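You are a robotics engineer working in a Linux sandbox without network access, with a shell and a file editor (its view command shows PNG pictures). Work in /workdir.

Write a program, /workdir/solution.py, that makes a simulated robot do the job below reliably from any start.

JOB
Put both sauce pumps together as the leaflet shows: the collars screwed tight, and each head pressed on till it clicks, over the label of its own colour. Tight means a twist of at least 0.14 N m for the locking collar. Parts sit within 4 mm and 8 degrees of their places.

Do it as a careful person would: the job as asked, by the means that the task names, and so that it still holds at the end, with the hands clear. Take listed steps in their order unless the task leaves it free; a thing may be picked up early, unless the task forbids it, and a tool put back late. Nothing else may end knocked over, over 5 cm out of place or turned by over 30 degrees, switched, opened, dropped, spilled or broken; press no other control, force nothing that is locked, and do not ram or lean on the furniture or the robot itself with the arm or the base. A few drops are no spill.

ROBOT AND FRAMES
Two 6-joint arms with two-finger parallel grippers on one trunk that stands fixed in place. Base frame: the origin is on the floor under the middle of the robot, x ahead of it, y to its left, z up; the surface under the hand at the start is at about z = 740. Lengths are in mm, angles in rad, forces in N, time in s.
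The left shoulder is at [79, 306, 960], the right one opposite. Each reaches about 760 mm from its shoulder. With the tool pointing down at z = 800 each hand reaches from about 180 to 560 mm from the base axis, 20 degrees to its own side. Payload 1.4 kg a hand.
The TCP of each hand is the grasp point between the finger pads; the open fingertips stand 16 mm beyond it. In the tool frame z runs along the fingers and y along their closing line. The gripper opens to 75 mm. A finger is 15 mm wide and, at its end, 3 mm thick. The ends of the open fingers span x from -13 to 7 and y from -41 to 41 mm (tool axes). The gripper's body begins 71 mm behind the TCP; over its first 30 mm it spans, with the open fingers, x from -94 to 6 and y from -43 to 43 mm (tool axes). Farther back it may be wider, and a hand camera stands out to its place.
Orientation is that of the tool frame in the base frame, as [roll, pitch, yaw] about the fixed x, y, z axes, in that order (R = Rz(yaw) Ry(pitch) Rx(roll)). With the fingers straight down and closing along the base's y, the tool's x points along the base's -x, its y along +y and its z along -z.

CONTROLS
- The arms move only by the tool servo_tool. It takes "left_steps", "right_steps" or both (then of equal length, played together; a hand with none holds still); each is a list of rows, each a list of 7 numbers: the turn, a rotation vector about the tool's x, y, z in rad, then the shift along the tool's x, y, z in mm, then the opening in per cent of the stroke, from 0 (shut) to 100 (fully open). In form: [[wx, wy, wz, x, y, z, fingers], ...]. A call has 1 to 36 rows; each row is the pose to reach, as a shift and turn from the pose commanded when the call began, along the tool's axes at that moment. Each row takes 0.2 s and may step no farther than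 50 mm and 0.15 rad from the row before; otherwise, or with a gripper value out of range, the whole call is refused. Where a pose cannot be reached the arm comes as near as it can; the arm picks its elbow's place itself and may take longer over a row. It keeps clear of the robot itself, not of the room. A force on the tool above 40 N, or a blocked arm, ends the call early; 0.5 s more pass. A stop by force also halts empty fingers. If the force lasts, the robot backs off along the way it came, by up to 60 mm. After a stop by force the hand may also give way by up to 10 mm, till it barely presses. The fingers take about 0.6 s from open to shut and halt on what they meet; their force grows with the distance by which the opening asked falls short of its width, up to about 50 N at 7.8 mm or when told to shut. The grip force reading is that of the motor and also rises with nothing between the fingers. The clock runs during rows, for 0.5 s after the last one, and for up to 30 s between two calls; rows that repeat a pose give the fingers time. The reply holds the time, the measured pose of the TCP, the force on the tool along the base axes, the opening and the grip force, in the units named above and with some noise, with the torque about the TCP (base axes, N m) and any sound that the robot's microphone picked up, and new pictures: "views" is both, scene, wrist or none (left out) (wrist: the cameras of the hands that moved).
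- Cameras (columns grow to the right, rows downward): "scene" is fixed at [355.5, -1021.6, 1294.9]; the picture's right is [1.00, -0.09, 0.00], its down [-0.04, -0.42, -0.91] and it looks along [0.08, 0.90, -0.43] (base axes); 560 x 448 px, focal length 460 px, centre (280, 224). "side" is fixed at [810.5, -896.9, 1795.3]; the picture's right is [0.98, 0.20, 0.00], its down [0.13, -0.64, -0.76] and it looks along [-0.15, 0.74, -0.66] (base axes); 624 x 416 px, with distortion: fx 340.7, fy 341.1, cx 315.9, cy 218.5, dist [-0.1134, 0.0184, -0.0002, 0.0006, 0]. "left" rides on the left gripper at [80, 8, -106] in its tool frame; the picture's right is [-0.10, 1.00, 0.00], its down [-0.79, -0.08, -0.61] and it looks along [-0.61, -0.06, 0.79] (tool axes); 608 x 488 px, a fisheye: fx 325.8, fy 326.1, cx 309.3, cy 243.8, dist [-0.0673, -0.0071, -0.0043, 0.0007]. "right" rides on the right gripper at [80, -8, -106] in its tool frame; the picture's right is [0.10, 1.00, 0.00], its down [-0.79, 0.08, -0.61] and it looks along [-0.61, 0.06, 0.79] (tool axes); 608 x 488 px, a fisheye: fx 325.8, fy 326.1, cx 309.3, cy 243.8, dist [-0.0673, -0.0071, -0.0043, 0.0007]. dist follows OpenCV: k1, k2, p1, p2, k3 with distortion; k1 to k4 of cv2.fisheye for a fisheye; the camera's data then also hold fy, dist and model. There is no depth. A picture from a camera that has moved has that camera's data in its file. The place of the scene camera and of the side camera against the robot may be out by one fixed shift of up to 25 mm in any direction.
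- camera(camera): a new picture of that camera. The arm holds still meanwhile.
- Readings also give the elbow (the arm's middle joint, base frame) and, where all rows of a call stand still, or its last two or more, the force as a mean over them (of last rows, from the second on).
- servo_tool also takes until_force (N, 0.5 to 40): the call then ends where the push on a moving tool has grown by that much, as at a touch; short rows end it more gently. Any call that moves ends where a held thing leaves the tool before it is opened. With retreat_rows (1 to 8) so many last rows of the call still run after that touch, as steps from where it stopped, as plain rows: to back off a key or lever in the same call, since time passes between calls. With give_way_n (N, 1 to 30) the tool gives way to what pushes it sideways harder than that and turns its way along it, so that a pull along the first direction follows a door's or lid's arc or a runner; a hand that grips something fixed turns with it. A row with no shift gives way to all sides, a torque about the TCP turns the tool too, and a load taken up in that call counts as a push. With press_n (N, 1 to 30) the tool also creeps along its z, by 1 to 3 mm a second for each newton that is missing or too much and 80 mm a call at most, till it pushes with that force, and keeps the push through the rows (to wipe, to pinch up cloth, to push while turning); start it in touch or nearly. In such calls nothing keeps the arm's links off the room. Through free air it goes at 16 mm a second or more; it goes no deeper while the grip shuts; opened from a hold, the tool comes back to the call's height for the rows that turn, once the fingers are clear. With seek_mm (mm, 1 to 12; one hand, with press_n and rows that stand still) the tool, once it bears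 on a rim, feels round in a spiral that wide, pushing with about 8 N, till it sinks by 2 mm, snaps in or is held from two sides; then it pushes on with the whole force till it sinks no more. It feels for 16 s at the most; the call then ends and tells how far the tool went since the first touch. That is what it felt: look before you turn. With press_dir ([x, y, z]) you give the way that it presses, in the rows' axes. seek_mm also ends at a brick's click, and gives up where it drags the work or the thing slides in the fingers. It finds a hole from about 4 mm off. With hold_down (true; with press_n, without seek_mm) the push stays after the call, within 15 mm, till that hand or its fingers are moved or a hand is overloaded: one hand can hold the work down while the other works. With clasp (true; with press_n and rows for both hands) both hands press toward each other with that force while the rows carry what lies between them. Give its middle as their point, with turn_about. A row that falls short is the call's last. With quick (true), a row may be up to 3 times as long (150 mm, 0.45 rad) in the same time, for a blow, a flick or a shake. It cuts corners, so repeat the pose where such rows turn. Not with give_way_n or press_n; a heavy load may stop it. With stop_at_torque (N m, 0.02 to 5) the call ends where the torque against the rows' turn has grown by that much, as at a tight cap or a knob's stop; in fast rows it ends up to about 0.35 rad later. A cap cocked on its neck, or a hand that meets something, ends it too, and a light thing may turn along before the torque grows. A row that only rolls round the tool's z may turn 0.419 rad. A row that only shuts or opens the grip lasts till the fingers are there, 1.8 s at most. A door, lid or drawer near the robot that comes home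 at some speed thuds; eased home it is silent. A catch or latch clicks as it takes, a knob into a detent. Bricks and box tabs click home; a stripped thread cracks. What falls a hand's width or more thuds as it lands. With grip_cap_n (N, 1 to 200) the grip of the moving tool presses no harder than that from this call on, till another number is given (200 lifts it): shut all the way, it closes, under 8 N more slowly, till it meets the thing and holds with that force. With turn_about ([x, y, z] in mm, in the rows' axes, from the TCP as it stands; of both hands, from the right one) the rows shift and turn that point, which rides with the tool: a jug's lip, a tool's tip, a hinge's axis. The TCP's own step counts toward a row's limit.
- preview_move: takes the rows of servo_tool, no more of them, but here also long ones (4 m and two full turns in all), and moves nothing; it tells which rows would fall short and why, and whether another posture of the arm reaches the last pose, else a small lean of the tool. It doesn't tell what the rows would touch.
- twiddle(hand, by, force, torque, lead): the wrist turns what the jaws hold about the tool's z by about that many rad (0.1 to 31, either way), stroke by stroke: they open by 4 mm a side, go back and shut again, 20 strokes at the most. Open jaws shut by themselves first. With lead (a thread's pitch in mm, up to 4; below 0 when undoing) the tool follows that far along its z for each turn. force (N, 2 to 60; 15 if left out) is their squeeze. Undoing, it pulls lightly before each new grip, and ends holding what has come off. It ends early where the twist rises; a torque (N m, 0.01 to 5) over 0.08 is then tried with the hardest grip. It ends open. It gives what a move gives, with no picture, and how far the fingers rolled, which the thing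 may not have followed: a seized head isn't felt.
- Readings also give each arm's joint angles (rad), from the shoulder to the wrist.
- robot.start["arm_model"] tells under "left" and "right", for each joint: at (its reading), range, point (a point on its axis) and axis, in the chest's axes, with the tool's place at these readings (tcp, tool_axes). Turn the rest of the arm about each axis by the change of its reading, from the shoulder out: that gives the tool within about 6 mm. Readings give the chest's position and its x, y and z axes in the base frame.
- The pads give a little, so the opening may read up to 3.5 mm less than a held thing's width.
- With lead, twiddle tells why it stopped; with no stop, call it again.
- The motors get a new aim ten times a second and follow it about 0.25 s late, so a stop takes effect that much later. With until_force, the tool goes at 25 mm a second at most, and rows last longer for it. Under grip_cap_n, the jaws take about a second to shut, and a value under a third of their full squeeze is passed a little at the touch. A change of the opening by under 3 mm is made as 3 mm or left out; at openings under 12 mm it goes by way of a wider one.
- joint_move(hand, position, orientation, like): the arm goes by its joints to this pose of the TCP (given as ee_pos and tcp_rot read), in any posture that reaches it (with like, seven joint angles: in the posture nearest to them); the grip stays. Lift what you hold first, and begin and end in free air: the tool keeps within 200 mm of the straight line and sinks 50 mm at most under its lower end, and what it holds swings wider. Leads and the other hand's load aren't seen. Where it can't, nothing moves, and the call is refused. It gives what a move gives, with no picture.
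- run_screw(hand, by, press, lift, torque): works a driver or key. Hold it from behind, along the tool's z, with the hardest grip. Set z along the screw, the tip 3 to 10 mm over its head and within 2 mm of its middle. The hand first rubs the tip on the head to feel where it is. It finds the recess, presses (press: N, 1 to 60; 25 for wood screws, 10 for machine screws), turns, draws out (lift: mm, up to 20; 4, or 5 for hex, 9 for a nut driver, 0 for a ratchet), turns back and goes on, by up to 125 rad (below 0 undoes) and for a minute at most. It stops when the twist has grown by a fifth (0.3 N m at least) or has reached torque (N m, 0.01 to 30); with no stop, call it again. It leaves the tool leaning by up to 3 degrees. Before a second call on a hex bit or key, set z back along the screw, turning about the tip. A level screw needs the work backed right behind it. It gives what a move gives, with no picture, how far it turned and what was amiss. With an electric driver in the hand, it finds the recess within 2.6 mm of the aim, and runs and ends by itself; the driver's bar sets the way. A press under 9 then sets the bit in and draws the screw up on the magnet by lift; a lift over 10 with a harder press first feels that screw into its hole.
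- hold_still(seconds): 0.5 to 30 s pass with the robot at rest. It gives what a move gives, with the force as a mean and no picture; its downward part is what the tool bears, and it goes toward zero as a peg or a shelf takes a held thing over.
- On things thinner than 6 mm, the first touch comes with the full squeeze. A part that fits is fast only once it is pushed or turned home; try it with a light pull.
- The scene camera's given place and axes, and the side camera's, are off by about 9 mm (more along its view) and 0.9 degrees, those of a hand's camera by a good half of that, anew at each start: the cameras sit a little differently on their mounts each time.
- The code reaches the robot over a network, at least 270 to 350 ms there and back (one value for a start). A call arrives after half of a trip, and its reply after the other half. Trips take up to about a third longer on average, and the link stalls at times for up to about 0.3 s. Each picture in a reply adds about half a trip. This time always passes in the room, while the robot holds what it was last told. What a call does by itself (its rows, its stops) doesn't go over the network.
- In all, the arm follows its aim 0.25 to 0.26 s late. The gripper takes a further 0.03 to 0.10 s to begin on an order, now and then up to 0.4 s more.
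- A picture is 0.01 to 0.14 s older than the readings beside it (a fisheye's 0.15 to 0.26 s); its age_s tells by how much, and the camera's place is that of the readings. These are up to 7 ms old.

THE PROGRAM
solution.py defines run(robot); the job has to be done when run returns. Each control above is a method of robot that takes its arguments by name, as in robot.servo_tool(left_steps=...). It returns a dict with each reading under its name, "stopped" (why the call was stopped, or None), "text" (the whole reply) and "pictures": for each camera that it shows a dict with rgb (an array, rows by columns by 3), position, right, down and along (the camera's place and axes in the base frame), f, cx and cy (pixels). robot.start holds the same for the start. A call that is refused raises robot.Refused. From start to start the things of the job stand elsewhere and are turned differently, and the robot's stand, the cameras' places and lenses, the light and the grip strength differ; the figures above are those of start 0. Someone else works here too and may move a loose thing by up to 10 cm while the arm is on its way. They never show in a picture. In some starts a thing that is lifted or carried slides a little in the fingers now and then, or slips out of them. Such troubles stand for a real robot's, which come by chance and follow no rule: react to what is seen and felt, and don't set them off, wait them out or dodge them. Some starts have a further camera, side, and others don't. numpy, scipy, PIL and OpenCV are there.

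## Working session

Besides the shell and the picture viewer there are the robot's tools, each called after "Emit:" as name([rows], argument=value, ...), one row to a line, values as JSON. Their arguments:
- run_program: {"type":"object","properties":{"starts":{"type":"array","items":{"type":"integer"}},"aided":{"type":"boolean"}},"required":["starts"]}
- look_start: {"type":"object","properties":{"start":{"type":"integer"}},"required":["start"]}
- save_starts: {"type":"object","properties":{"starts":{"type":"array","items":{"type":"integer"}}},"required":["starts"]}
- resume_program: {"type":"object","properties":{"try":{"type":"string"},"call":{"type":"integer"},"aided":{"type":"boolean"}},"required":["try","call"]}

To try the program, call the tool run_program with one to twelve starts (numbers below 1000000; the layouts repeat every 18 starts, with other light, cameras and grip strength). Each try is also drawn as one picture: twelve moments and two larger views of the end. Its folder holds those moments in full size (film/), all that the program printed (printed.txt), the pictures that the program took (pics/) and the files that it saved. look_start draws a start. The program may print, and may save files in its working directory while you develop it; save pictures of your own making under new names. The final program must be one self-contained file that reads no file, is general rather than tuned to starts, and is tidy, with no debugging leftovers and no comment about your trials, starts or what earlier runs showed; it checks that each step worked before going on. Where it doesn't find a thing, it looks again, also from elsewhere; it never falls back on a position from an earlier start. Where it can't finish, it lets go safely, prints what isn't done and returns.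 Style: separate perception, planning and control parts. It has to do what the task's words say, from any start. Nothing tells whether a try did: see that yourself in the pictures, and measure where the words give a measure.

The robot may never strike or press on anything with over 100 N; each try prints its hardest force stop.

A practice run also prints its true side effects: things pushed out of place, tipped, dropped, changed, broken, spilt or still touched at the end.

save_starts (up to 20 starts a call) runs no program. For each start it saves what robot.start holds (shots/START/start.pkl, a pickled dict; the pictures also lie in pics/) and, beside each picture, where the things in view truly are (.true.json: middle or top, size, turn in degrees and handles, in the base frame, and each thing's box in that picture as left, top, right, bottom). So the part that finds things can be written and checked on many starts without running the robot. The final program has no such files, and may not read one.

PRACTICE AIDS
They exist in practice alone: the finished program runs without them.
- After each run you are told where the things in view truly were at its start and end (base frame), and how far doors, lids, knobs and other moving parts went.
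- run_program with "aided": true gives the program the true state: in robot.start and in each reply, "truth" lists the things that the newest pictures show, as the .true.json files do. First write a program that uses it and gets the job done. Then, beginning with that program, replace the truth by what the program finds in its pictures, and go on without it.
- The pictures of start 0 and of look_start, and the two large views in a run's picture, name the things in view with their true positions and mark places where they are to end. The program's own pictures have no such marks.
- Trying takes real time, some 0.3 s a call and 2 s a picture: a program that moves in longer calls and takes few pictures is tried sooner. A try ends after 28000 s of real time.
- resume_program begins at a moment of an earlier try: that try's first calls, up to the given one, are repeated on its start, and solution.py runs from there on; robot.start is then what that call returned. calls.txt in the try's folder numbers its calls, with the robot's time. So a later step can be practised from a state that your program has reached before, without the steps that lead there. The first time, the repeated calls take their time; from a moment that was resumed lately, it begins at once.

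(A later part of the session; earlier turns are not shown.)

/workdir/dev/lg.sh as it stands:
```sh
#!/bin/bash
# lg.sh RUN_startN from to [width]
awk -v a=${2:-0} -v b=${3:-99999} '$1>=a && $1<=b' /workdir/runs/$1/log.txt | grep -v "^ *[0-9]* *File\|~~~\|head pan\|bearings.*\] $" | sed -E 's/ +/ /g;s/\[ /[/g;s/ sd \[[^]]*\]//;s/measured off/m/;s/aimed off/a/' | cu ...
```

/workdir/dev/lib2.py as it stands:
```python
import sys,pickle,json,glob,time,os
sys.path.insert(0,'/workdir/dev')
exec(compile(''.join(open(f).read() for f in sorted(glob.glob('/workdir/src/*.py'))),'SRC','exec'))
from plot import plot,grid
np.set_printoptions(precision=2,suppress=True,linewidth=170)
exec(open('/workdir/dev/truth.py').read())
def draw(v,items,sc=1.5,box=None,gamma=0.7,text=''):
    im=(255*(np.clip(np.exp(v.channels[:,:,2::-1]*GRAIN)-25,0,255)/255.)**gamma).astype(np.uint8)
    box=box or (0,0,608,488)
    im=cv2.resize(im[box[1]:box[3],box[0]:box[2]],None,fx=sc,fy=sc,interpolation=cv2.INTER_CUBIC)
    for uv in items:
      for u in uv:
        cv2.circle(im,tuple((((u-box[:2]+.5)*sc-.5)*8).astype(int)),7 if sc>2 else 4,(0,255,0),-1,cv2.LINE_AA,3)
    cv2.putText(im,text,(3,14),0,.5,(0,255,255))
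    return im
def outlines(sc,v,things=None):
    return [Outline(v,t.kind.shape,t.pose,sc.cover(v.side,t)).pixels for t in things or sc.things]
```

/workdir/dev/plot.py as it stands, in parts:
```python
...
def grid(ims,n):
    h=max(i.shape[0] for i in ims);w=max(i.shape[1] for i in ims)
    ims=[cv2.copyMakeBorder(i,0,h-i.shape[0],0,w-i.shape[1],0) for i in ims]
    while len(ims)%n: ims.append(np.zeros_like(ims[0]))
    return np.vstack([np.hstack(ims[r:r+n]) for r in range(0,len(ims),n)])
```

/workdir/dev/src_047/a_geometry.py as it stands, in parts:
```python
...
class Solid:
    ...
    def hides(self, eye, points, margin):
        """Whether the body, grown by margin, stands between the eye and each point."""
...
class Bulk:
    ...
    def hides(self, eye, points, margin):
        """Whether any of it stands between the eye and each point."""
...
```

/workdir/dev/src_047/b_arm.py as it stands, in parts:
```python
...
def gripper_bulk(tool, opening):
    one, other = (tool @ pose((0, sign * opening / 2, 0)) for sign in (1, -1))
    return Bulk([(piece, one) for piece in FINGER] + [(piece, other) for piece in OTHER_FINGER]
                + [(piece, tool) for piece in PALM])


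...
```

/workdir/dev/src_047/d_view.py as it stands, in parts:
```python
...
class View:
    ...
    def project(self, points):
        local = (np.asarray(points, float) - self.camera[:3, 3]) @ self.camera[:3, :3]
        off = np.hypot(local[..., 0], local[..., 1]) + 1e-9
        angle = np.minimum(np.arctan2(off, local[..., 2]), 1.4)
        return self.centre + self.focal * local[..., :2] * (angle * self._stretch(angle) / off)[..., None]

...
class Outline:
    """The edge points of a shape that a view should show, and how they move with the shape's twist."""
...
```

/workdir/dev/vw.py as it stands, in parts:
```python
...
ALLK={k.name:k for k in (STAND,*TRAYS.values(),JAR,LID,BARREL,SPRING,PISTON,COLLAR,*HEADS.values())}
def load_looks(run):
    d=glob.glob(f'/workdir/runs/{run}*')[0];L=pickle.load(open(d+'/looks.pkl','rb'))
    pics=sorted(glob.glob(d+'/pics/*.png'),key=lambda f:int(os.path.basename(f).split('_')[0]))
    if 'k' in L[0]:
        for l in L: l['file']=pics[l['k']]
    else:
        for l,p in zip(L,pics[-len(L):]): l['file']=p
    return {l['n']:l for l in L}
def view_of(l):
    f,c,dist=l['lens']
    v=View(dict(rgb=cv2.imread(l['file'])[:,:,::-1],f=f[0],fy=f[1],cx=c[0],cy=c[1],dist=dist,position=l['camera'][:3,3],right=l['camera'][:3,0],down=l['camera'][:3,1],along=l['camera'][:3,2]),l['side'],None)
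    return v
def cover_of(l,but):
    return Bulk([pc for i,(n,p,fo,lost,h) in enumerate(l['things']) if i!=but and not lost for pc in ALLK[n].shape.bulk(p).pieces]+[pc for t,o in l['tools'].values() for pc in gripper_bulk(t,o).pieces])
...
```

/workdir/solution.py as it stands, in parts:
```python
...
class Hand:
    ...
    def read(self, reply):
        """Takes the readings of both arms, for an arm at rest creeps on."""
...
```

Emit:
run_program(starts=[300,301,302,303,304,305,306,307,308], aided=true)

```text
start 300: the program ran to its end; ended at 1915 s after 519 calls; force stops 0; side effects: none; picture: runs/053_start300/film.png
truly, at the start (base frame, mm): sauce pump stand middle [353.0, 135.0, 765.0], turned 100.0 degrees; sauce jar middle [470.0, 588.0, 796.0], turned -84.0 degrees; jar lid middle [321.0, 571.0, 754.0], turned -84.0 degrees; pump barrel middle [494.0, 508.0, 799.0], turned -84.0 degrees; pump spring middle [463.0, 431.0, 774.0], turned -84.0 degrees; pump piston middle [400.0, 498.0, 788.0], turned -84.0 degrees; sauce jar middle [468.0, -248.0, 796.0], turned -41.0 degrees; jar lid middle [335.0, -228.0, 754.0], turned -14.0 degrees; pump barrel middle [502.0, -164.0, 799.0], turned -88.0 degrees; pump spring middle [460.0, -92.0, 774.0], turned -88.0 degrees; pump piston middle [407.0, -166.0, 788.0], turned -88.0 degrees; locking collar middle [373.0, 426.0, 752.0], turned 6.0 degrees; yellow pump head middle [294.0, -152.0, 758.0], turned -88.0 degrees; locking collar middle [370.0, -99.0, 752.0], turned 2.0 degrees; red pump head middle [290.0, 467.0, 758.0], turned -84.0 degrees; red staff t-shirt middle [438.0, -487.0, 784.0], its own corners (two of the hem, then the upper outer ends) [[429.0, -393.0, 744.0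], [457.0, -497.0, 742.0], [308.0, -406.0, 752.0], [497.0, -417.0, 741.0]], the middle of its top edge [405.0, -598.0, 745.0], 12% lying open
truly, at the end (base frame, mm): sauce pump stand middle [353.0, 135.0, 765.0], turned 100.0 degrees; sauce jar middle [342.0, 186.0, 798.0], turned -80.0 degrees; jar lid middle [331.0, 426.0, 754.0], turned -70.0 degrees; pump barrel middle [494.0, 508.0, 799.0], turned -84.0 degrees; pump spring middle [463.0, 431.0, 774.0], turned -83.0 degrees; pump piston middle [400.0, 498.0, 788.0], turned -83.0 degrees; sauce jar middle [361.0, 82.0, 798.0], turned -80.0 degrees; jar lid middle [361.0, 82.0, 856.0], turned -79.0 degrees; pump barrel middle [502.0, -164.0, 799.0], turned -88.0 degrees; pump spring middle [460.0, -92.0, 774.0], turned -88.0 degrees; pump piston middle [407.0, -166.0, 788.0], turned -88.0 degrees; locking collar middle [395.0, 434.0, 752.0], turned 7.0 degrees; yellow pump head middle [294.0, -152.0, 758.0], turned -88.0 degrees; locking collar middle [370.0, -99.0, 752.0], turned 2.0 degrees; red pump head middle [270.0, 467.0, 759.0], turned -79.0 degrees; red staff t-shirt middle [438.0, -487.0, 784.0], its own corners (two of the hem, then the upper outer ends) [[429.0, -393.0, 744.0], [457.0, -497.0, 742.0], [308.0, -406.0, 752.0], [497.0, -417.0, 741.0]], the middle of its top edge [405.0, -598.0, 745.0], 12% lying open
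59 Snag: a part slipped out of the right hand
122 Snag: a part slipped out of the left hand
189 Snag: a part slipped out of the right hand
258 Snag: a part slipped out of the left hand
278 Snag: the red head is not where it was
306 Snag: the fingers did not close on the lid
378 Snag: the lid was not found
446 Snag: the lid was not found
518 Snag: the lid was not found
518 FAILED fitting the red pump's lid
519 Snag: no grip takes the barrel to its place
519 Snag: no grip takes the barrel to its place
519 Snag: no grip takes the barrel to its place
519 Snag: no grip takes the barrel to its place
519 Snag: no grip takes the barrel to its place
519 Snag: no grip takes the barrel to its place
519 FAILED fitting the yellow pump's barrel
519 Both pumps are together.

start 301: the program ran to its end; ended at 1075 s after 329 calls; force stops 0; side effects: none; picture: runs/053_start301/film.png
truly, at the start (base frame, mm): sauce pump stand middle [363.0, 66.0, 765.0], turned 8.0 degrees; sauce jar middle [454.0, 373.0, 796.0], turned -95.0 degrees; jar lid middle [304.0, 387.0, 754.0], turned -95.0 degrees; pump barrel middle [461.0, 290.0, 799.0], turned -95.0 degrees; pump spring middle [415.0, 221.0, 774.0], turned -95.0 degrees; pump piston middle [367.0, 299.0, 788.0], turned -95.0 degrees; sauce jar middle [412.0, -426.0, 796.0], turned 91.0 degrees; jar lid middle [248.0, -383.0, 754.0], turned -153.0 degrees; pump barrel middle [462.0, -329.0, 799.0], turned -93.0 degrees; pump spring middle [425.0, -254.0, 774.0], turned -93.0 degrees; pump piston middle [367.0, -325.0, 788.0], turned -93.0 degrees; locking collar middle [326.0, 234.0, 752.0], turned -5.0 degrees; yellow pump head middle [256.0, -302.0, 758.0], turned -93.0 degrees; locking collar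 middle [335.0, -255.0, 752.0], turned -3.0 degrees; red pump head middle [253.0, 291.0, 758.0], turned -95.0 degrees; right sauce pump tray middle [362.0, -336.0, 749.0], turned -93.0 degrees
truly, at the end (base frame, mm): sauce pump stand middle [363.0, 66.0, 765.0], turned 8.0 degrees; sauce jar middle [413.0, 74.0, 798.0], turned -172.0 degrees; jar lid middle [413.0, 74.0, 856.0], turned -172.0 degrees; pump barrel middle [412.0, 75.0, 834.0], turned 8.0 degrees; pump spring middle [414.0, 222.0, 774.0], turned -81.0 degrees; pump piston middle [357.0, 310.0, 790.0], turned -108.0 degrees; sauce jar middle [459.0, -389.0, 796.0], turned 94.0 degrees; jar lid middle [248.0, -383.0, 754.0], turned -153.0 degrees; pump barrel middle [462.0, -329.0, 799.0], turned -93.0 degrees; pump spring middle [425.0, -254.0, 774.0], turned -93.0 degrees; pump piston middle [367.0, -325.0, 788.0], turned -93.0 degrees; locking collar middle [324.0, 230.0, 752.0], turned -6.0 degrees; yellow pump head middle [256.0, -302.0, 758.0], turned -93.0 degrees; locking collar middle [335.0, -255.0, 752.0], turned -3.0 degrees; red pump head middle [253.0, 291.0, 758.0], turned -95.0 degrees; left sauce pump tray middle [362.0, 311.0, 749.0], turned -95.0 degrees
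47 Snag: the jar is not where it was
72 Snag: a part slipped out of the right hand
86 Snag: no grip takes the jar to its place
86 Snag: no grip takes the jar to its place
86 Snag: no grip takes the jar to its place
86 Snag: no grip takes the jar to its place
86 FAILED fitting the yellow pump's jar
97 Snag: a part slipped out of the left hand
160 Snag: a part slipped out of the left hand
221 Snag: a part slipped out of the left hand
239 Snag: the collar is not where it was
274 Snag: the right arm has no clear route
329 Both pumps are together.

start 302: the program ran to its end; ended at 1968 s after 445 calls; force stops 0; side effects: none; picture: runs/053_start302/film.png
truly, at the start (base frame, mm): sauce pump stand middle [333.0, 34.0, 765.0], turned 113.0 degrees; sauce jar middle [505.0, 430.0, 796.0], turned -88.0 degrees; jar lid middle [355.0, 424.0, 754.0], turned -88.0 degrees; pump barrel middle [523.0, 349.0, 799.0], turned -88.0 degrees; pump spring middle [487.0, 274.0, 774.0], turned -88.0 degrees; pump piston middle [429.0, 345.0, 788.0], turned -88.0 degrees; sauce jar middle [511.0, -351.0, 796.0], turned -84.0 degrees; jar lid middle [373.0, -379.0, 754.0], turned -64.0 degrees; pump barrel middle [469.0, -275.0, 799.0], turned -77.0 degrees; pump spring middle [470.0, -199.0, 774.0], turned -84.0 degrees; pump piston middle [423.0, -277.0, 788.0], turned -84.0 degrees; locking collar middle [396.0, 276.0, 752.0], turned 2.0 degrees; yellow pump head middle [306.0, -261.0, 758.0], turned 142.0 degrees; locking collar middle [381.0, -213.0, 752.0], turned 6.0 degrees; red pump head middle [317.0, 322.0, 758.0], turned -88.0 degrees; right sauce pump tray middle [420.0, -290.0, 749.0], turned -84.0 degrees
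truly, at the end (base frame, mm): sauce pump stand middle [333.0, 34.0, 765.0], turned 113.0 degrees; sauce jar middle [505.0, 430.0, 796.0], turned -88.0 degrees; jar lid middle [355.0, 424.0, 754.0], turned -88.0 degrees; pump barrel middle [523.0, 349.0, 799.0], turned -88.0 degrees; pump spring middle [487.0, 274.0, 774.0], turned -88.0 degrees; pump piston middle [429.0, 345.0, 788.0], turned -88.0 degrees; sauce jar middle [421.0, -470.0, 785.0], turned 93.0 degrees; jar lid middle [364.0, -375.0, 754.0], turned -54.0 degrees; pump barrel middle [511.0, -220.0, 760.0], turned -31.0 degrees; pump spring middle [631.0, 5.0, 749.0], turned 36.0 degrees; pump piston middle [423.0, -277.0, 788.0], turned -84.0 degrees; locking collar middle [396.0, 276.0, 752.0], turned 2.0 degrees; yellow pump head middle [306.0, -261.0, 758.0], turned 142.0 degrees; locking collar middle [381.0, -213.0, 752.0], turned 6.0 degrees; red pump head middle [317.0, 322.0, 758.0], turned -88.0 degrees; left sauce pump tray middle [423.0, 357.0, 749.0], turned -88.0 degrees
54 Snag: a part slipped out of the right hand
133 Snag: the jar was not found
214 Snag: the jar was not found
289 Snag: the jar was not found
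362 Snag: the jar was not found
443 Snag: the jar was not found
443 FAILED fitting the yellow pump's jar
445 Snag: no grip takes the jar to its place
445 Snag: no grip takes the jar to its place
445 Snag: no grip takes the jar to its place
445 Snag: no grip takes the jar to its place
445 Snag: no grip takes the jar to its place
445 Snag: no grip takes the jar to its place
445 FAILED fitting the red pump's jar
445 Not done: the whole job

start 303: the program ran to its end; ended at 1230 s after 370 calls; force stops 0; side effects: none; picture: runs/053_start303/film.png
truly, at the start (base frame, mm): sauce pump stand middle [335.0, 7.0, 765.0], turned -167.0 degrees; sauce jar middle [519.0, 427.0, 796.0], turned -97.0 degrees; jar lid middle [370.0, 445.0, 754.0], turned -97.0 degrees; pump barrel middle [525.0, 344.0, 799.0], turned -97.0 degrees; pump spring middle [476.0, 276.0, 774.0], turned -97.0 degrees; pump piston middle [430.0, 355.0, 788.0], turned -97.0 degrees; sauce jar middle [460.0, -347.0, 796.0], turned -148.0 degrees; jar lid middle [338.0, -345.0, 754.0], turned -90.0 degrees; pump barrel middle [368.0, -439.0, 795.0], turned -11.0 degrees; pump spring middle [463.0, -190.0, 774.0], turned -90.0 degrees; pump piston middle [408.0, -263.0, 788.0], turned -90.0 degrees; locking collar middle [388.0, 292.0, 752.0], turned -7.0 degrees; yellow pump head middle [278.0, -285.0, 758.0], turned -90.0 degrees; locking collar middle [373.0, -195.0, 752.0], turned 0.0 degrees; red pump head middle [317.0, 350.0, 758.0], turned -97.0 degrees; right sauce pump tray middle [403.0, -275.0, 749.0], turned -90.0 degrees
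truly, at the end (base frame, mm): sauce pump stand middle [335.0, 7.0, 765.0], turned -167.0 degrees; sauce jar middle [384.0, 20.0, 798.0], turned -167.0 degrees; jar lid middle [435.0, 291.0, 754.0], turned 160.0 degrees; pump barrel middle [525.0, 344.0, 799.0], turned -97.0 degrees; pump spring middle [476.0, 277.0, 774.0], turned -96.0 degrees; pump piston middle [426.0, 347.0, 789.0], turned -85.0 degrees; sauce jar middle [284.0, -6.0, 798.0], turned 13.0 degrees; jar lid middle [284.0, -6.0, 856.0], turned 13.0 degrees; pump barrel middle [487.0, 67.0, 795.0], turned 106.0 degrees; pump spring middle [463.0, -190.0, 774.0], turned -90.0 degrees; pump piston middle [408.0, -263.0, 788.0], turned -90.0 degrees; locking collar middle [376.0, 290.0, 752.0], turned -8.0 degrees; yellow pump head middle [278.0, -285.0, 758.0], turned -90.0 degrees; locking collar middle [373.0, -195.0, 752.0], turned 0.0 degrees; red pump head middle [317.0, 350.0, 758.0], turned -97.0 degrees; left sauce pump tray middle [427.0, 368.0, 749.0], turned -97.0 degrees
54 Snag: a part slipped out of the left hand
119 Snag: a part slipped out of the right hand
211 Snag: a part slipped out of the left hand
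228 Snag: no grip stands the lid up
228 Snag: no grip stands the lid up
228 Snag: no grip stands the lid up
228 Snag: no grip stands the lid up
228 Snag: no grip stands the lid up
228 FAILED fitting the yellow pump's lid
241 Snag: a part slipped out of the right hand
301 Snag: a part slipped out of the right hand
331 Snag: a part slipped out of the right hand
368 Snag: the piston is not where it was
370 Snag: no grip takes the barrel to its place
370 Snag: no grip takes the barrel to its place
370 Snag: no grip takes the barrel to its place
370 FAILED fitting the red pump's barrel
370 Both pumps are together.

start 304: the program ran to its end; ended at 2253 s after 515 calls; force stops 0; side effects: none; picture: runs/053_start304/film.png
truly, at the start (base frame, mm): sauce pump stand middle [394.0, 83.0, 765.0], turned -160.0 degrees; sauce jar middle [557.0, 519.0, 796.0], turned -84.0 degrees; jar lid middle [408.0, 502.0, 754.0], turned -84.0 degrees; pump barrel middle [581.0, 439.0, 799.0], turned -84.0 degrees; pump spring middle [550.0, 362.0, 774.0], turned -84.0 degrees; pump piston middle [487.0, 429.0, 788.0], turned -84.0 degrees; sauce jar middle [379.0, -428.0, 792.0], turned -107.0 degrees; jar lid middle [416.0, -320.0, 754.0], turned -116.0 degrees; pump barrel middle [556.0, -334.0, 799.0], turned -32.0 degrees; pump spring middle [537.0, -210.0, 774.0], turned -104.0 degrees; pump piston middle [467.0, -268.0, 788.0], turned -104.0 degrees; locking collar middle [460.0, 357.0, 752.0], turned 6.0 degrees; yellow pump head middle [362.0, -224.0, 758.0], turned -104.0 degrees; locking collar middle [449.0, -194.0, 752.0], turned -14.0 degrees; red pump head middle [377.0, 398.0, 758.0], turned -84.0 degrees; left sauce pump tray middle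 [481.0, 440.0, 749.0], turned -84.0 degrees
truly, at the end (base frame, mm): sauce pump stand middle [394.0, 83.0, 765.0], turned -160.0 degrees; sauce jar middle [441.0, 101.0, 798.0], turned -160.0 degrees; jar lid middle [408.0, 502.0, 754.0], turned -84.0 degrees; pump barrel middle [581.0, 439.0, 799.0], turned -84.0 degrees; pump spring middle [550.0, 362.0, 774.0], turned -84.0 degrees; pump piston middle [487.0, 429.0, 788.0], turned -84.0 degrees; sauce jar middle [124.0, -635.0, 29.0], turned 171.0 degrees; jar lid middle [416.0, -320.0, 754.0], turned -116.0 degrees; pump barrel middle [556.0, -334.0, 799.0], turned -32.0 degrees; pump spring middle [537.0, -210.0, 774.0], turned -104.0 degrees; pump piston middle [467.0, -268.0, 788.0], turned -104.0 degrees; locking collar middle [460.0, 357.0, 752.0], turned 6.0 degrees; yellow pump head middle [362.0, -224.0, 758.0], turned -104.0 degrees; locking collar middle [449.0, -193.0, 752.0], turned -14.0 degrees; red pump head middle [377.0, 398.0, 758.0], turned -84.0 degrees; left sauce pump tray middle [481.0, 440.0, 749.0], turned -84.0 degrees
59 Snag: a part slipped out of the left hand
142 Snag: a part slipped out of the right hand
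220 Snag: the jar was not found
294 Snag: the jar was not found
368 Snag: the jar was not found
444 Snag: the jar was not found
514 Snag: the jar was not found
514 FAILED fitting the red pump's jar
515 Snag: no grip takes the lid to its place
515 Snag: no grip takes the lid to its place
515 Snag: no grip takes the lid to its place
515 Snag: no grip takes the lid to its place
515 Snag: no grip takes the lid to its place
515 Snag: no grip takes the lid to its place
515 FAILED fitting the yellow pump's lid
515 Both pumps are together.

start 305: the program ran to its end; ended at 2677 s after 684 calls; force stops 0; side effects: pumps lid mustard was dropped, not set down; pumps jar mustard was dropped, not set down; pumps lid chilli was dropped, not set down; picture: runs/053_start305/film.png
truly, at the start (base frame, mm): sauce pump stand middle [359.0, 62.0, 765.0], turned 54.0 degrees; sauce jar middle [516.0, 472.0, 796.0], turned -94.0 degrees; jar lid middle [367.0, 482.0, 754.0], turned -94.0 degrees; pump barrel middle [526.0, 390.0, 799.0], turned -94.0 degrees; pump spring middle [481.0, 319.0, 774.0], turned -94.0 degrees; pump piston middle [431.0, 396.0, 788.0], turned -94.0 degrees; sauce jar middle [513.0, -335.0, 796.0], turned -147.0 degrees; jar lid middle [358.0, -342.0, 754.0], turned -81.0 degrees; pump barrel middle [391.0, -443.0, 795.0], turned 27.0 degrees; pump spring middle [463.0, -190.0, 774.0], turned -90.0 degrees; pump piston middle [408.0, -263.0, 788.0], turned -90.0 degrees; locking collar middle [392.0, 330.0, 752.0], turned -4.0 degrees; yellow pump head middle [296.0, -245.0, 758.0], turned -90.0 degrees; locking collar middle [373.0, -195.0, 752.0], turned 0.0 degrees; red pump head middle [318.0, 385.0, 758.0], turned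 -94.0 degrees; left sauce pump tray middle [427.0, 408.0, 749.0], turned -94.0 degrees
truly, at the end (base frame, mm): sauce pump stand middle [359.0, 62.0, 765.0], turned 54.0 degrees; sauce jar middle [388.0, 104.0, 798.0], turned -126.0 degrees; jar lid middle [433.0, 352.0, 761.0], turned -115.0 degrees; pump barrel middle [526.0, 390.0, 799.0], turned -94.0 degrees; pump spring middle [481.0, 319.0, 774.0], turned -94.0 degrees; pump piston middle [427.0, 387.0, 789.0], turned -83.0 degrees; sauce jar middle [328.0, 18.0, 798.0], turned 54.0 degrees; jar lid middle [328.0, 18.0, 856.0], turned -126.0 degrees; pump barrel middle [391.0, -443.0, 795.0], turned 27.0 degrees; pump spring middle [463.0, -190.0, 774.0], turned -90.0 degrees; pump piston middle [408.0, -263.0, 788.0], turned -90.0 degrees; locking collar middle [384.0, 322.0, 752.0], turned 6.0 degrees; yellow pump head middle [296.0, -245.0, 758.0], turned -90.0 degrees; locking collar middle [373.0, -195.0, 752.0], turned 0.0 degrees; red pump head middle [318.0, 385.0, 758.0], turned -94.0 degrees; left sauce pump tray middle [427.0, 408.0, 749.0], turned -94.0 degrees
60 Snag: a part slipped out of the right hand
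127 Snag: a part slipped out of the left hand
200 Snag: a part slipped out of the right hand
273 Snag: a part slipped out of the left hand
356 Snag: the lid was not found
436 Snag: the lid was not found
516 Snag: the lid was not found
597 Snag: the lid was not found
682 Snag: the lid was not found
682 FAILED fitting the red pump's lid
684 Snag: no grip takes the barrel to its place
684 Snag: no grip takes the barrel to its place
684 Snag: no grip takes the barrel to its place
684 Snag: no grip takes the barrel to its place
684 Snag: no grip takes the barrel to its place
684 Snag: no grip takes the barrel to its place
684 FAILED fitting the yellow pump's barrel
684 Both pumps are together.

start 306: the program ran to its end; ended at 3599 s after 1208 calls; force stops 0; side effects: none; picture: runs/053_start306/film.png
truly, at the start (base frame, mm): sauce pump stand middle [361.0, -27.0, 765.0], turned -18.0 degrees; sauce jar middle [498.0, 384.0, 796.0], turned -98.0 degrees; jar lid middle [350.0, 403.0, 754.0], turned -98.0 degrees; pump barrel middle [502.0, 300.0, 799.0], turned -98.0 degrees; pump spring middle [453.0, 233.0, 774.0], turned -98.0 degrees; pump piston middle [408.0, 313.0, 788.0], turned -98.0 degrees; sauce jar middle [506.0, -378.0, 796.0], turned 88.0 degrees; jar lid middle [336.0, -351.0, 754.0], turned 16.0 degrees; pump barrel middle [299.0, -495.0, 795.0], turned 175.0 degrees; pump spring middle [463.0, -240.0, 774.0], turned -90.0 degrees; pump piston middle [408.0, -313.0, 788.0], turned -90.0 degrees; locking collar middle [364.0, 250.0, 752.0], turned -8.0 degrees; yellow pump head middle [384.0, -502.0, 754.0], turned 60.0 degrees; locking collar middle [373.0, -245.0, 752.0], turned 0.0 degrees; red pump head middle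 [295.0, 310.0, 758.0], turned -98.0 degrees; left sauce pump tray middle [405.0, 326.0, 749.0], turned -98.0 degrees
truly, at the end (base frame, mm): sauce pump stand middle [361.0, -27.0, 765.0], turned -18.0 degrees; sauce jar middle [312.0, -10.0, 798.0], turned 162.0 degrees; jar lid middle [312.0, -10.0, 855.0], turned 161.0 degrees; pump barrel middle [311.0, -9.0, 834.0], turned -109.0 degrees; pump piston middle [310.0, -9.0, 889.0], turned -148.0 degrees; sauce jar middle [410.0, -44.0, 798.0], turned 160.0 degrees; jar lid middle [410.0, -44.0, 855.0], turned 158.0 degrees; pump barrel middle [410.0, -44.0, 834.0], turned -111.0 degrees; pump spring middle [409.0, -43.0, 815.0], turned 173.0 degrees; pump piston middle [410.0, -44.0, 889.0], turned -50.0 degrees; locking collar middle [310.0, -8.0, 897.0], turned -111.0 degrees; yellow pump head middle [384.0, -502.0, 754.0], turned 60.0 degrees; locking collar middle [410.0, -44.0, 885.0], turned 131.0 degrees; red pump head middle [403.0, -65.0, 935.0], turned -18.0 degrees; right sauce pump tray middle [403.0, -325.0, 749.0], turned -90.0 degrees; left sauce pump tray middle [405.0, 326.0, 749.0], turned -98.0 degrees
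305 Snag: a part slipped out of the left hand
403 Snag: a part slipped out of the right hand
605 Snag: a part slipped out of the left hand
664 Snag: the collar does not sit right
691 Snag: the collar does not sit right
719 Snag: the collar does not sit right
747 Snag: the collar does not sit right
777 Snag: the collar does not sit right
777 FAILED fitting the yellow pump's collar
792 Snag: a part slipped out of the right hand
880 Snag: the collar was not found
952 Snag: the collar was not found
1147 Snag: a part slipped out of the left hand
1208 Both pumps are together.

start 307: the program ran to its end; ended at 4059 s after 1258 calls; force stops 0; side effects: none; picture: runs/053_start307/film.png
truly, at the start (base frame, mm): sauce pump stand middle [428.0, 91.0, 765.0], turned -24.0 degrees; sauce jar middle [564.0, 483.0, 796.0], turned -93.0 degrees; jar lid middle [414.0, 490.0, 754.0], turned -93.0 degrees; pump barrel middle [575.0, 400.0, 799.0], turned -93.0 degrees; pump spring middle [531.0, 329.0, 774.0], turned -93.0 degrees; pump piston middle [480.0, 405.0, 788.0], turned -93.0 degrees; sauce jar middle [532.0, -351.0, 796.0], turned -93.0 degrees; jar lid middle [382.0, -344.0, 754.0], turned -93.0 degrees; pump barrel middle [517.0, -266.0, 799.0], turned -170.0 degrees; pump spring middle [514.0, -195.0, 774.0], turned -93.0 degrees; pump piston middle [456.0, -265.0, 788.0], turned -93.0 degrees; locking collar middle [441.0, 338.0, 752.0], turned -3.0 degrees; yellow pump head middle [423.0, -419.0, 754.0], turned 137.0 degrees; locking collar middle [424.0, -195.0, 752.0], turned -3.0 degrees; red pump head middle [367.0, 392.0, 758.0], turned -93.0 degrees; right sauce pump tray middle [450.0, -277.0, 749.0], turned -93.0 degrees
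truly, at the end (base frame, mm): sauce pump stand middle [429.0, 91.0, 765.0], turned -24.0 degrees; sauce jar middle [381.0, 113.0, 798.0], turned 156.0 degrees; jar lid middle [381.0, 113.0, 855.0], turned 155.0 degrees; pump barrel middle [381.0, 113.0, 834.0], turned -116.0 degrees; pump piston middle [381.0, 114.0, 889.0], turned -134.0 degrees; sauce jar middle [476.0, 71.0, 798.0], turned -26.0 degrees; jar lid middle [476.0, 71.0, 855.0], turned -28.0 degrees; pump barrel middle [476.0, 71.0, 834.0], turned -117.0 degrees; pump spring middle [476.0, 71.0, 815.0], turned -82.0 degrees; pump piston middle [476.0, 71.0, 889.0], turned -45.0 degrees; locking collar middle [381.0, 114.0, 897.0], turned 134.0 degrees; yellow pump head middle [423.0, -419.0, 754.0], turned 137.0 degrees; locking collar middle [476.0, 71.0, 885.0], turned -28.0 degrees; red pump head middle [517.0, 372.0, 755.0], turned -105.0 degrees; left sauce pump tray middle [475.0, 417.0, 749.0], turned -93.0 degrees; right sauce pump tray middle [450.0, -277.0, 749.0], turned -93.0 degrees
492 Snag: a part slipped out of the left hand
552 Snag: the collar does not sit right
573 Snag: the collar does not sit right
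593 Snag: the collar does not sit right
613 Snag: the collar does not sit right
638 Snag: the collar does not sit right
638 FAILED fitting the yellow pump's collar
656 Snag: a part slipped out of the right hand
873 Snag: a part slipped out of the left hand
956 Snag: the red head was not found
1030 Snag: the red head was not found
1106 Snag: the red head was not found
1181 Snag: the red head was not found
1256 Snag: the red head was not found
1256 FAILED fitting the red pump's head
1258 Both pumps are together.

start 308: the program ran to its end; ended at 3101 s after 1120 calls; force stops 0; side effects: none; picture: runs/053_start308/film.png
truly, at the start (base frame, mm): sauce pump stand middle [482.0, 136.0, 765.0], turned 41.0 degrees; sauce jar middle [535.0, 492.0, 796.0], turned -87.0 degrees; jar lid middle [385.0, 484.0, 754.0], turned -87.0 degrees; pump barrel middle [554.0, 411.0, 799.0], turned -87.0 degrees; pump spring middle [517.0, 336.0, 774.0], turned -87.0 degrees; pump piston middle [459.0, 406.0, 788.0], turned -87.0 degrees; sauce jar middle [516.0, -297.0, 796.0], turned 89.0 degrees; jar lid middle [428.0, -391.0, 750.0], turned -92.0 degrees; pump barrel middle [376.0, -312.0, 799.0], turned -113.0 degrees; pump spring middle [528.0, -144.0, 774.0], turned -91.0 degrees; pump piston middle [471.0, -216.0, 788.0], turned -91.0 degrees; locking collar middle [427.0, 336.0, 752.0], turned 3.0 degrees; yellow pump head middle [358.0, -214.0, 758.0], turned 32.0 degrees; locking collar middle [438.0, -147.0, 752.0], turned -1.0 degrees; red pump head middle [348.0, 382.0, 758.0], turned -87.0 degrees; right sauce pump tray middle [466.0, -227.0, 749.0], turned -91.0 degrees
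truly, at the end (base frame, mm): sauce pump stand middle [531.0, 100.0, 765.0], turned 43.0 degrees; sauce jar middle [569.0, 135.0, 798.0], turned -139.0 degrees; jar lid middle [569.0, 135.0, 855.0], turned -141.0 degrees; pump barrel middle [569.0, 135.0, 834.0], turned -139.0 degrees; pump piston middle [569.0, 134.0, 889.0], turned -125.0 degrees; sauce jar middle [494.0, 65.0, 798.0], turned -137.0 degrees; jar lid middle [494.0, 65.0, 855.0], turned 43.0 degrees; pump barrel middle [495.0, 66.0, 834.0], turned -48.0 degrees; pump piston middle [495.0, 67.0, 889.0], turned -47.0 degrees; locking collar middle [569.0, 135.0, 885.0], turned 32.0 degrees; yellow pump head middle [359.0, -214.0, 758.0], turned 32.0 degrees; locking collar middle [495.0, 68.0, 897.0], turned 2.0 degrees; red pump head middle [584.0, 118.0, 935.0], turned 43.0 degrees; left sauce pump tray middle [453.0, 418.0, 749.0], turned -87.0 degrees; red staff t-shirt middle [488.0, -537.0, 784.0], its own corners (two of the hem, then the upper outer ends) [[479.0, -443.0, 744.0], [507.0, -547.0, 742.0], [358.0, -456.0, 752.0], [547.0, -467.0, 741.0]], the middle of its top edge [455.0, -648.0, 745.0], 12% lying open; right sauce pump tray middle [466.0, -227.0, 749.0], turned -91.0 degrees
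577 Snag: a part slipped out of the left hand
683 Snag: the collar does not sit right
707 Snag: the collar does not sit right
730 Snag: the collar does not sit right
760 Snag: the collar does not sit right
783 Snag: the collar does not sit right
783 FAILED fitting the yellow pump's collar
801 Snag: a part slipped out of the left hand
1063 Snag: a part slipped out of the left hand
1120 Both pumps are together.
```

```bash
cd /workdir; dev/lg.sh 053_start300 255 380 | grep -v "bearings\|look . $" | cut -c1-210 | head -32; echo ------; dev/lg.sh 053_start301 70 87 400| grep -v "bearings\|look . $" | cut -c1-330 | head -10; echo -----;  dev/lg.sh 053_start302 54 133 400| grep -v "bearings\|look " | cut -c1-400 | head -22
```

```text
 255 gripped 57.4 23.8 place [-0.5 -0. 23.4] F [-0.6 -0.9 -0.3] M [0.03 -0.01 -0.01]
 257 look l *lid:0.88/186
 257 DROP lid row 10 of 23
 258 >>> Snag: a part slipped out of the left hand
 258 at do > bring > travel > follow > play > notice_drops
 258 truth sta [353 135 765] y100 t0 jar [342 186 798] y-80 t0 lid [321 571 778] y-84 t0 bar [494 508 799] y-84 t0 spr [463 431 774] y-84 t0 pis [400 498 788] y-84 t0 jar
 258 CHECKPOINT snag rss 253 t 817.4 wall 984 cpu 131
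 267 look l barrel:0.46/38
 271 look l redhead:0.13/57
 273 look l redhead:0.12/46
 273 finds toppl lid 5 views [302 421 755]/t179:0.49
 273 finds find_ lid 5 views [301 420 754]/t0:0.45
 275 look l redhead:0.08/49
 275 confirm lid [301. 420. 754.] 0.45 True
 276 TAKE lid left at [301. 420. 744.] tilt 0 pitch -0 cost 7.7 h 16
 278 look l redhead:0.07/51 *lid:0.47/117
 278 >>> Snag: the red head is not where it was
 278 at do > fetch > pick_up > take > reach_for > inspect
 278 truth sta [353 135 765] y100 t0 jar [342 186 798] y-80 t0 lid [300 420 754] y-70 t180 bar [494 508 799] y-84 t0 spr [463 431 774] y-84 t0 pis [400 498 788] y-83 t0 j
 278 CHECKPOINT snag rss 253 t 886.5 wall 1041 cpu 143
 286 look l lid:0.44/120
 288 look l lid:0.48/135
 290 finds find_ red head 5 views [293 472 758]/t0:0.80
 291 TAKE lid left at [302. 420. 744.] tilt 0 pitch -0 cost 7.6 h 16
 293 look l *lid:0.51/131
 295 look l *lid:0.47/185
 297 look l *lid:0.42/184
 306 >>> Snag: the fingers did not close on the lid
 306 at do > fetch > pick_up > take > grip
 306 truth sta [353 135 765] y100 t0 jar [342 186 798] y-80 t0 lid [300 420 755] y-71 t180 bar [494 508 799] y-84 t0 spr [463 431 774] y-84 t0 pis [400 498 788] y-83 t0 j
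 306 CHECKPOINT snag rss 253 t 985.9 wall 1131 cpu 151
 311 look l collar:0.25/22
------
 71 look r *jar:0.67/163
 71 DROP jar row 6 of 36
 72 >>> Snag: a part slipped out of the right hand
 72 at do > bring > travel > follow > play > notice_drops
 72 truth sta [363 66 765] y8 t0 jar [454 373 796] y-95 t0 lid [304 387 754] y-95 t0 bar [461 290 799] y-95 t0 spr [415 221 774] y-95 t0 pis [367 299 788] y-95 t0 jar [470 -396 817] y92 t0 lid [248 -383 754] y-153 t0 bar [462 -329 799] y-93 t0 spr [425 -254 774] y-93 t0 pis [367 -325 788] y-93 t0 col [326 234 752] y-5 t0 hea [25
 72 CHECKPOINT snag rss 235 t 281.3 wall 495 cpu 92
 85 finds find_ jar 4 views [459 -392 796]/t0:0.71
 86 >>> Snag: no grip takes the jar to its place
 86 at do > fetch > plan_leg
 86 truth sta [363 66 765] y8 t0 jar [454 373 796] y-95 t0 lid [304 387 754] y-95 t0 bar [461 290 799] y-95 t0 spr [415 221 774] y-95 t0 pis [367 299 788] y-95 t0 jar [459 -389 796] y94 t0 lid [248 -383 754] y-153 t0 bar [462 -329 799] y-93 t0 spr [425 -254 774] y-93 t0 pis [367 -325 788] y-93 t0 col [326 234 752] y-5 t0 hea [25
-----
 54 >>> Snag: a part slipped out of the right hand
 54 at do > bring > travel > follow > play > notice_drops
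 54 truth sta [333 34 765] y113 t0 jar [505 430 796] y-88 t0 lid [355 424 754] y-88 t0 bar [523 349 799] y-88 t0 spr [487 274 774] y-88 t0 pis [429 345 788] y-88 t0 jar [510 -350 815] y-84 t1 lid [373 -379 754] y-64 t0 bar [469 -275 799] y-77 t0 spr [470 -199 774] y-84 t0 pis [423 -277 788] y-84 t0 col [396 276 752] y2 t0 hea [306 -261 758] y142 t0 col [381 -213 752] y6 t0 hea [317 322 758] y-88 t
 54 CHECKPOINT snag rss 246 t 212.3 wall 470 cpu 94
 70 finds toppl jar 5 views [262 -168 792]/t0:0.26 [514 -208 796]/t74:0.18
 70 finds find_ jar 5 views [258 -171 792]/t0:0.22 [519 -385 796]/t0:0.15 [514 -208 796]/t74:0.13
 81 finds toppl jar 9 views [300 -326 793]/t10:0.20 [512 -208 795]/t76:0.15
 81 finds find_ jar 9 views [299 -331 796]/t0:0.20 [516 -229 796]/t0:0.15 [265 -175 796]/t0:0.14
 107 finds toppl jar 19 views 
 107 finds find_ jar 19 views 
 133 finds toppl jar 29 views [430 440 797]/t109:0.17 [370 -603 769]/t90:0.00
 133 finds find_ jar 29 views [298 -519 792]/t0:0.15 [430 440 797]/t109:0.12 [370 -603 769]/t90:-0.05
 133 >>> Snag: the jar was not found
 133 at recover > find_again > search
 133 truth sta [333 34 765] y113 t0 jar [505 430 796] y-88 t0 lid [355 424 754] y-88 t0 bar [523 349 799] y-88 t0 spr [487 274 774] y-88 t0 pis [429 345 788] y-88 t0 jar [421 -470 785] y93 t110 lid [364 -375 754] y-54 t0 bar [511 -220 760] y-31 t86 spr [631 5 749] y36 t90 pis [423 -277 788] y-84 t0 col [396 276 752] y2 t0 hea [306 -261 758] y142 t0 col [381 -213 752] y6 t0 hea [317 322 758] y-88 t
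 133 CHECKPOINT snag rss 267 t 544.8 wall 728 cpu 152
```

```bash
cd /workdir && dev/lg.sh 053_start303 211 228 400 | grep -v "bearings\|look . $" | cut -c1-250 | head -12; echo ...; dev/lg.sh 053_start303 301 370 400 | grep -v "bearings\|look \| a \[" | cut -c1-250 | head -28; echo ------; dev/lg.sh 053_start305 273 356 400| grep -v "bearings\|look " | cut -c1-250 | head -22
```

```text
 211 >>> Snag: a part slipped out of the left hand
 211 at do > bring > travel > follow > play > notice_drops
 211 truth sta [335 7 765] y-167 t0 jar [384 20 798] y-167 t0 lid [371 445 778] y-97 t0 bar [525 344 799] y-97 t0 spr [476 276 774] y-97 t0 pis [430 355 788] y-97 t0 jar [284 -6 798] y13 t0 lid [338 -345 754] y-90 t0 bar [368 -439 795] y-11 t0 spr [4
 211 CHECKPOINT snag rss 251 t 672.6 wall 872 cpu 124
 221 look l collar:0.26/34 piston:0.14/35
 225 look l collar:0.29/38 piston:0.13/44
 225 finds toppl lid 4 views [445 292 752]/t180:0.58
 225 finds find_ lid 4 views [445 292 752]/t180:0.53
 227 look l collar:0.24/39 piston:0.09/37
 227 confirm lid [445. 292. 752.] 0.53 True
 228 >>> Snag: no grip stands the lid up
 228 at do > fetch > plan_leg > plan_righting
...
 301 ! servo_tool None ['heard: thud'] 70.0 0.0
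 301 >>> Snag: a part slipped out of the right hand
 301 at do > bring > travel > follow > play > notice_drops
 301 truth sta [335 7 765] y-167 t0 jar [384 20 798] y-167 t0 lid [435 291 754] y160 t180 bar [525 344 799] y-97 t0 spr [476 277 774] y-96 t0 pis [426 347 789] y-85 t15 jar [284 -6 798] y13 t0 lid [284 -6 856] y13 t0 bar [369 -439 816] y-11 t0 spr [4
 301 CHECKPOINT snag rss 251 t 966.8 wall 1143 cpu 176
 316 finds toppl barrel 5 views [508 -420 762]/t76:0.70 [472 -511 765]/t104:0.39 [511 -249 804]/t24:0.19
 316 finds find_ barrel 5 views [508 -420 762]/t76:0.65 [427 -505 795]/t0:0.39 [354 -527 795]/t0:0.22
 319 TAKE barrel right at [471. -458. 749.] tilt 76 pitch 76 cost 5.3 h 95
 328 gripped 25.5 30.6 place [97. 0. 33.5] F [0. 0.2 -0.3] M [-0.03 -0.01 0.01]
 330 SET DOWN [422. 167. 740.] tilt 0
 331 ! servo_tool stopped in row 13 (right hand): the held thing left the tool; the commanded pose is now the measured one ['stopped in row 13 (right hand): the held thing left the tool; the commanded pose is now the measured one'] 70.0 0.0
 331 >>> Snag: a part slipped out of the right hand
 331 at do > fetch > set_down > travel > follow > play > notice_drops
 331 truth sta [335 7 765] y-167 t0 jar [384 20 798] y-167 t0 lid [435 291 754] y160 t180 bar [525 344 799] y-97 t0 spr [476 277 774] y-96 t0 pis [426 347 789] y-85 t15 jar [284 -6 798] y13 t0 lid [284 -6 856] y13 t0 bar [501 -418 782] y167 t78 spr [
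 331 CHECKPOINT snag rss 251 t 1079.1 wall 1257 cpu 200
 342 finds toppl barrel 3 views [537 -235 760]/t85:0.65 [425 -152 799]/t0:0.32 [548 -143 795]/t0:0.21
 342 finds find_ barrel 3 views [537 -235 760]/t85:0.60 [427 -156 799]/t0:0.34 [394 -157 799]/t0:0.28
 345 confirm barrel [537. -235. 760.] 0.60 True
 346 TAKE barrel right at [544. -290. 755.] tilt 85 pitch -55 cost 4.5 h 95
 353 gripped 24.9 30.5 place [-85.3 0. 64.1] F [0.1 0.2 3.5] M [0.01 -0.01 -0.01]
 355 SET DOWN [497. 67. 740.] tilt 0
 364 lowered (0, 2) off [204.6 73.8 -118.9] rot [0.4 0.5 2.4] F [-0.4 -1.9 3.8] M [-0.16 -0.01 -0.01]
 368 >>> Snag: the piston is not where it was
 368 at do > fetch > set_down > inspect
 368 truth sta [335 7 765] y-167 t0 jar [384 20 798] y-167 t0 lid [435 291 754] y160 t180 bar [525 344 799] y-97 t0 spr [476 277 774] y-96 t0 pis [426 347 789] y-85 t15 jar [284 -6 798] y13 t0 lid [284 -6 856] y13 t0 bar [487 67 795] y106 t0 spr [463
 368 CHECKPOINT snag rss 251 t 1220.7 wall 1403 cpu 226
 370 >>> Snag: no grip takes the barrel to its place
 370 at do > fetch > plan_leg
------
 273 >>> Snag: a part slipped out of the left hand
 273 at do > bring > travel > follow > play > notice_drops
 273 truth sta [359 62 765] y54 t0 jar [388 104 798] y-126 t0 lid [439 492 778] y-94 t0 bar [526 390 799] y-94 t0 spr [481 319 774] y-94 t0 pis [431 396 788] y-94 t0 jar [328 18 798] y54 t0 lid [328 18 856] y-126 t0 bar [391 -443 795] y27 t0 spr [463
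 273 CHECKPOINT snag rss 257 t 899.2 wall 1047 cpu 145
 290 finds toppl lid 5 views 
 290 finds find_ lid 5 views 
 303 finds toppl lid 10 views [471 300 754]/t0:0.18
 303 finds find_ lid 10 views [471 300 754]/t0:0.13
 330 finds toppl lid 20 views [353 694 752]/t175:0.19
 330 finds find_ lid 20 views [371 694 750]/t0:0.32 [471 304 754]/t0:0.18
 356 finds toppl lid 30 views [380 684 758]/t168:0.25
 356 finds find_ lid 30 views [370 695 750]/t0:0.33 [453 744 750]/t0:0.27 [476 -518 750]/t0:0.25
 356 >>> Snag: the lid was not found
 356 at recover > find_again > search
 356 truth sta [359 62 765] y54 t0 jar [388 104 798] y-126 t0 lid [433 352 761] y-115 t15 bar [526 390 799] y-94 t0 spr [481 319 774] y-94 t0 pis [427 387 789] y-83 t14 jar [328 18 798] y54 t0 lid [328 18 856] y-126 t0 bar [391 -443 795] y27 t0 spr [
 356 CHECKPOINT snag rss 261 t 1233.8 wall 1317 cpu 189
```

```bash
cd /workdir && cp -r src dev/src_053 && cp dev/solution_047.py solution.py && cat >> solution.py <<'E'


whole_job = run


def run(robot):
    if "truth" not in robot.start:
        whole_job(robot)
E
python -c "import ast;ast.parse(open('solution.py').read())"
```

```text
(no output)
```

Emit:
run_program(starts=[0], aided=true)

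```text
start 0: the program ran to its end; ended at 0 s after 0 calls; force stops 0; side effects: none; picture: runs/054_start0/film.png
truly, at the start (base frame, mm): sauce pump stand middle [361.0, -27.0, 765.0], turned -18.0 degrees; sauce jar middle [498.0, 384.0, 796.0], turned -98.0 degrees; jar lid middle [350.0, 403.0, 754.0], turned -98.0 degrees; pump barrel middle [502.0, 300.0, 799.0], turned -98.0 degrees; pump spring middle [453.0, 233.0, 774.0], turned -98.0 degrees; pump piston middle [408.0, 313.0, 788.0], turned -98.0 degrees; sauce jar middle [506.0, -378.0, 796.0], turned 88.0 degrees; jar lid middle [336.0, -351.0, 754.0], turned 16.0 degrees; pump barrel middle [299.0, -495.0, 795.0], turned 175.0 degrees; pump spring middle [463.0, -240.0, 774.0], turned -90.0 degrees; pump piston middle [408.0, -313.0, 788.0], turned -90.0 degrees; locking collar middle [364.0, 250.0, 752.0], turned -8.0 degrees; yellow pump head middle [384.0, -502.0, 754.0], turned 60.0 degrees; locking collar middle [373.0, -245.0, 752.0], turned 0.0 degrees; red pump head middle [295.0, 310.0, 758.0], turned -98.0 degrees; left sauce pump tray middle [405.0, 326.0, 749.0], turned -98.0 degrees
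truly, at the end (base frame, mm): sauce pump stand middle [361.0, -27.0, 765.0], turned -18.0 degrees; sauce jar middle [498.0, 384.0, 796.0], turned -98.0 degrees; jar lid middle [350.0, 403.0, 754.0], turned -98.0 degrees; pump barrel middle [502.0, 300.0, 799.0], turned -98.0 degrees; pump spring middle [453.0, 233.0, 774.0], turned -98.0 degrees; pump piston middle [408.0, 313.0, 788.0], turned -98.0 degrees; sauce jar middle [506.0, -378.0, 796.0], turned 88.0 degrees; jar lid middle [336.0, -351.0, 754.0], turned 16.0 degrees; pump barrel middle [299.0, -495.0, 795.0], turned 175.0 degrees; pump spring middle [463.0, -240.0, 774.0], turned -90.0 degrees; pump piston middle [408.0, -313.0, 788.0], turned -90.0 degrees; locking collar middle [364.0, 250.0, 752.0], turned -8.0 degrees; yellow pump head middle [384.0, -502.0, 754.0], turned 60.0 degrees; locking collar middle [373.0, -245.0, 752.0], turned 0.0 degrees; red pump head middle [295.0, 310.0, 758.0], turned -98.0 degrees; left sauce pump tray middle [405.0, 326.0, 749.0], turned -98.0 degrees
```

```bash
cd /workdir && cp dev/solution_047.py solution.py && cmp solution.py runs/047_start38/solution.py && echo "solution.py is the file of run 047"
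```

```text
solution.py is the file of run 047
```

```bash
cd /workdir && export OMP_NUM_THREADS=1 OPENBLAS_NUM_THREADS=1; cat > dev/t54.py <<'E'
exec(open('/workdir/dev/vw.py').read().split("if __name__")[0])
# best picture of a point among the looks in a range
def best(run,a,b,pt,k=1,half=130,sc=1.9,ov=1):
    L=load_looks(run);pt=np.array(pt,float);c=[]
    for n,l in L.items():
        if a<=n<=b and 'camera' in l:
            v=view_of(l);u=v.project(pt)
            if 60<u[0]<548 and 50<u[1]<400 and not gripper_bulk(*l['tools'][l['side']]).hides(l['camera'][:3,3],pt[None],15)[0]: c.append((np.linalg.norm(l['camera'][:3,3]-pt),n))
    out=[]
    for _,n in sorted(c)[:k]:
        l=L[n];v=view_of(l);u=np.clip(v.project(pt),(half,half*.8),(608-half,488-half*.8)).astype(int)
        items=[Outline(v,ALLK[m].shape,p,cover_of(l,i)).pixels for i,(m,p,f,lost,h) in enumerate(l['things']) if not lost] if ov else []
        out.append(draw(v,items,sc,(u[0]-half,u[1]-int(half*.8),u[0]+half,u[1]+int(half*.8)),0.7,'%s %d'%(run[-3:],n)))
    return out
if __name__=='__main__':
    ims=best('053_start300',259,275,(300,420,754))+best('053_start300',307,345,(331,426,754))+best('053_start301',73,86,(459,-389,796))+best('053_start302',55,110,(421,-470,785))+best('053_start303',212,228,(435,291,754))+best('053_start305',274,305,(433,352,761))
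    cv2.imwrite('/workdir/v/a.jpg',grid(ims,3),[1,85])
E
python dev/t54.py
```

```text
(no output)
```

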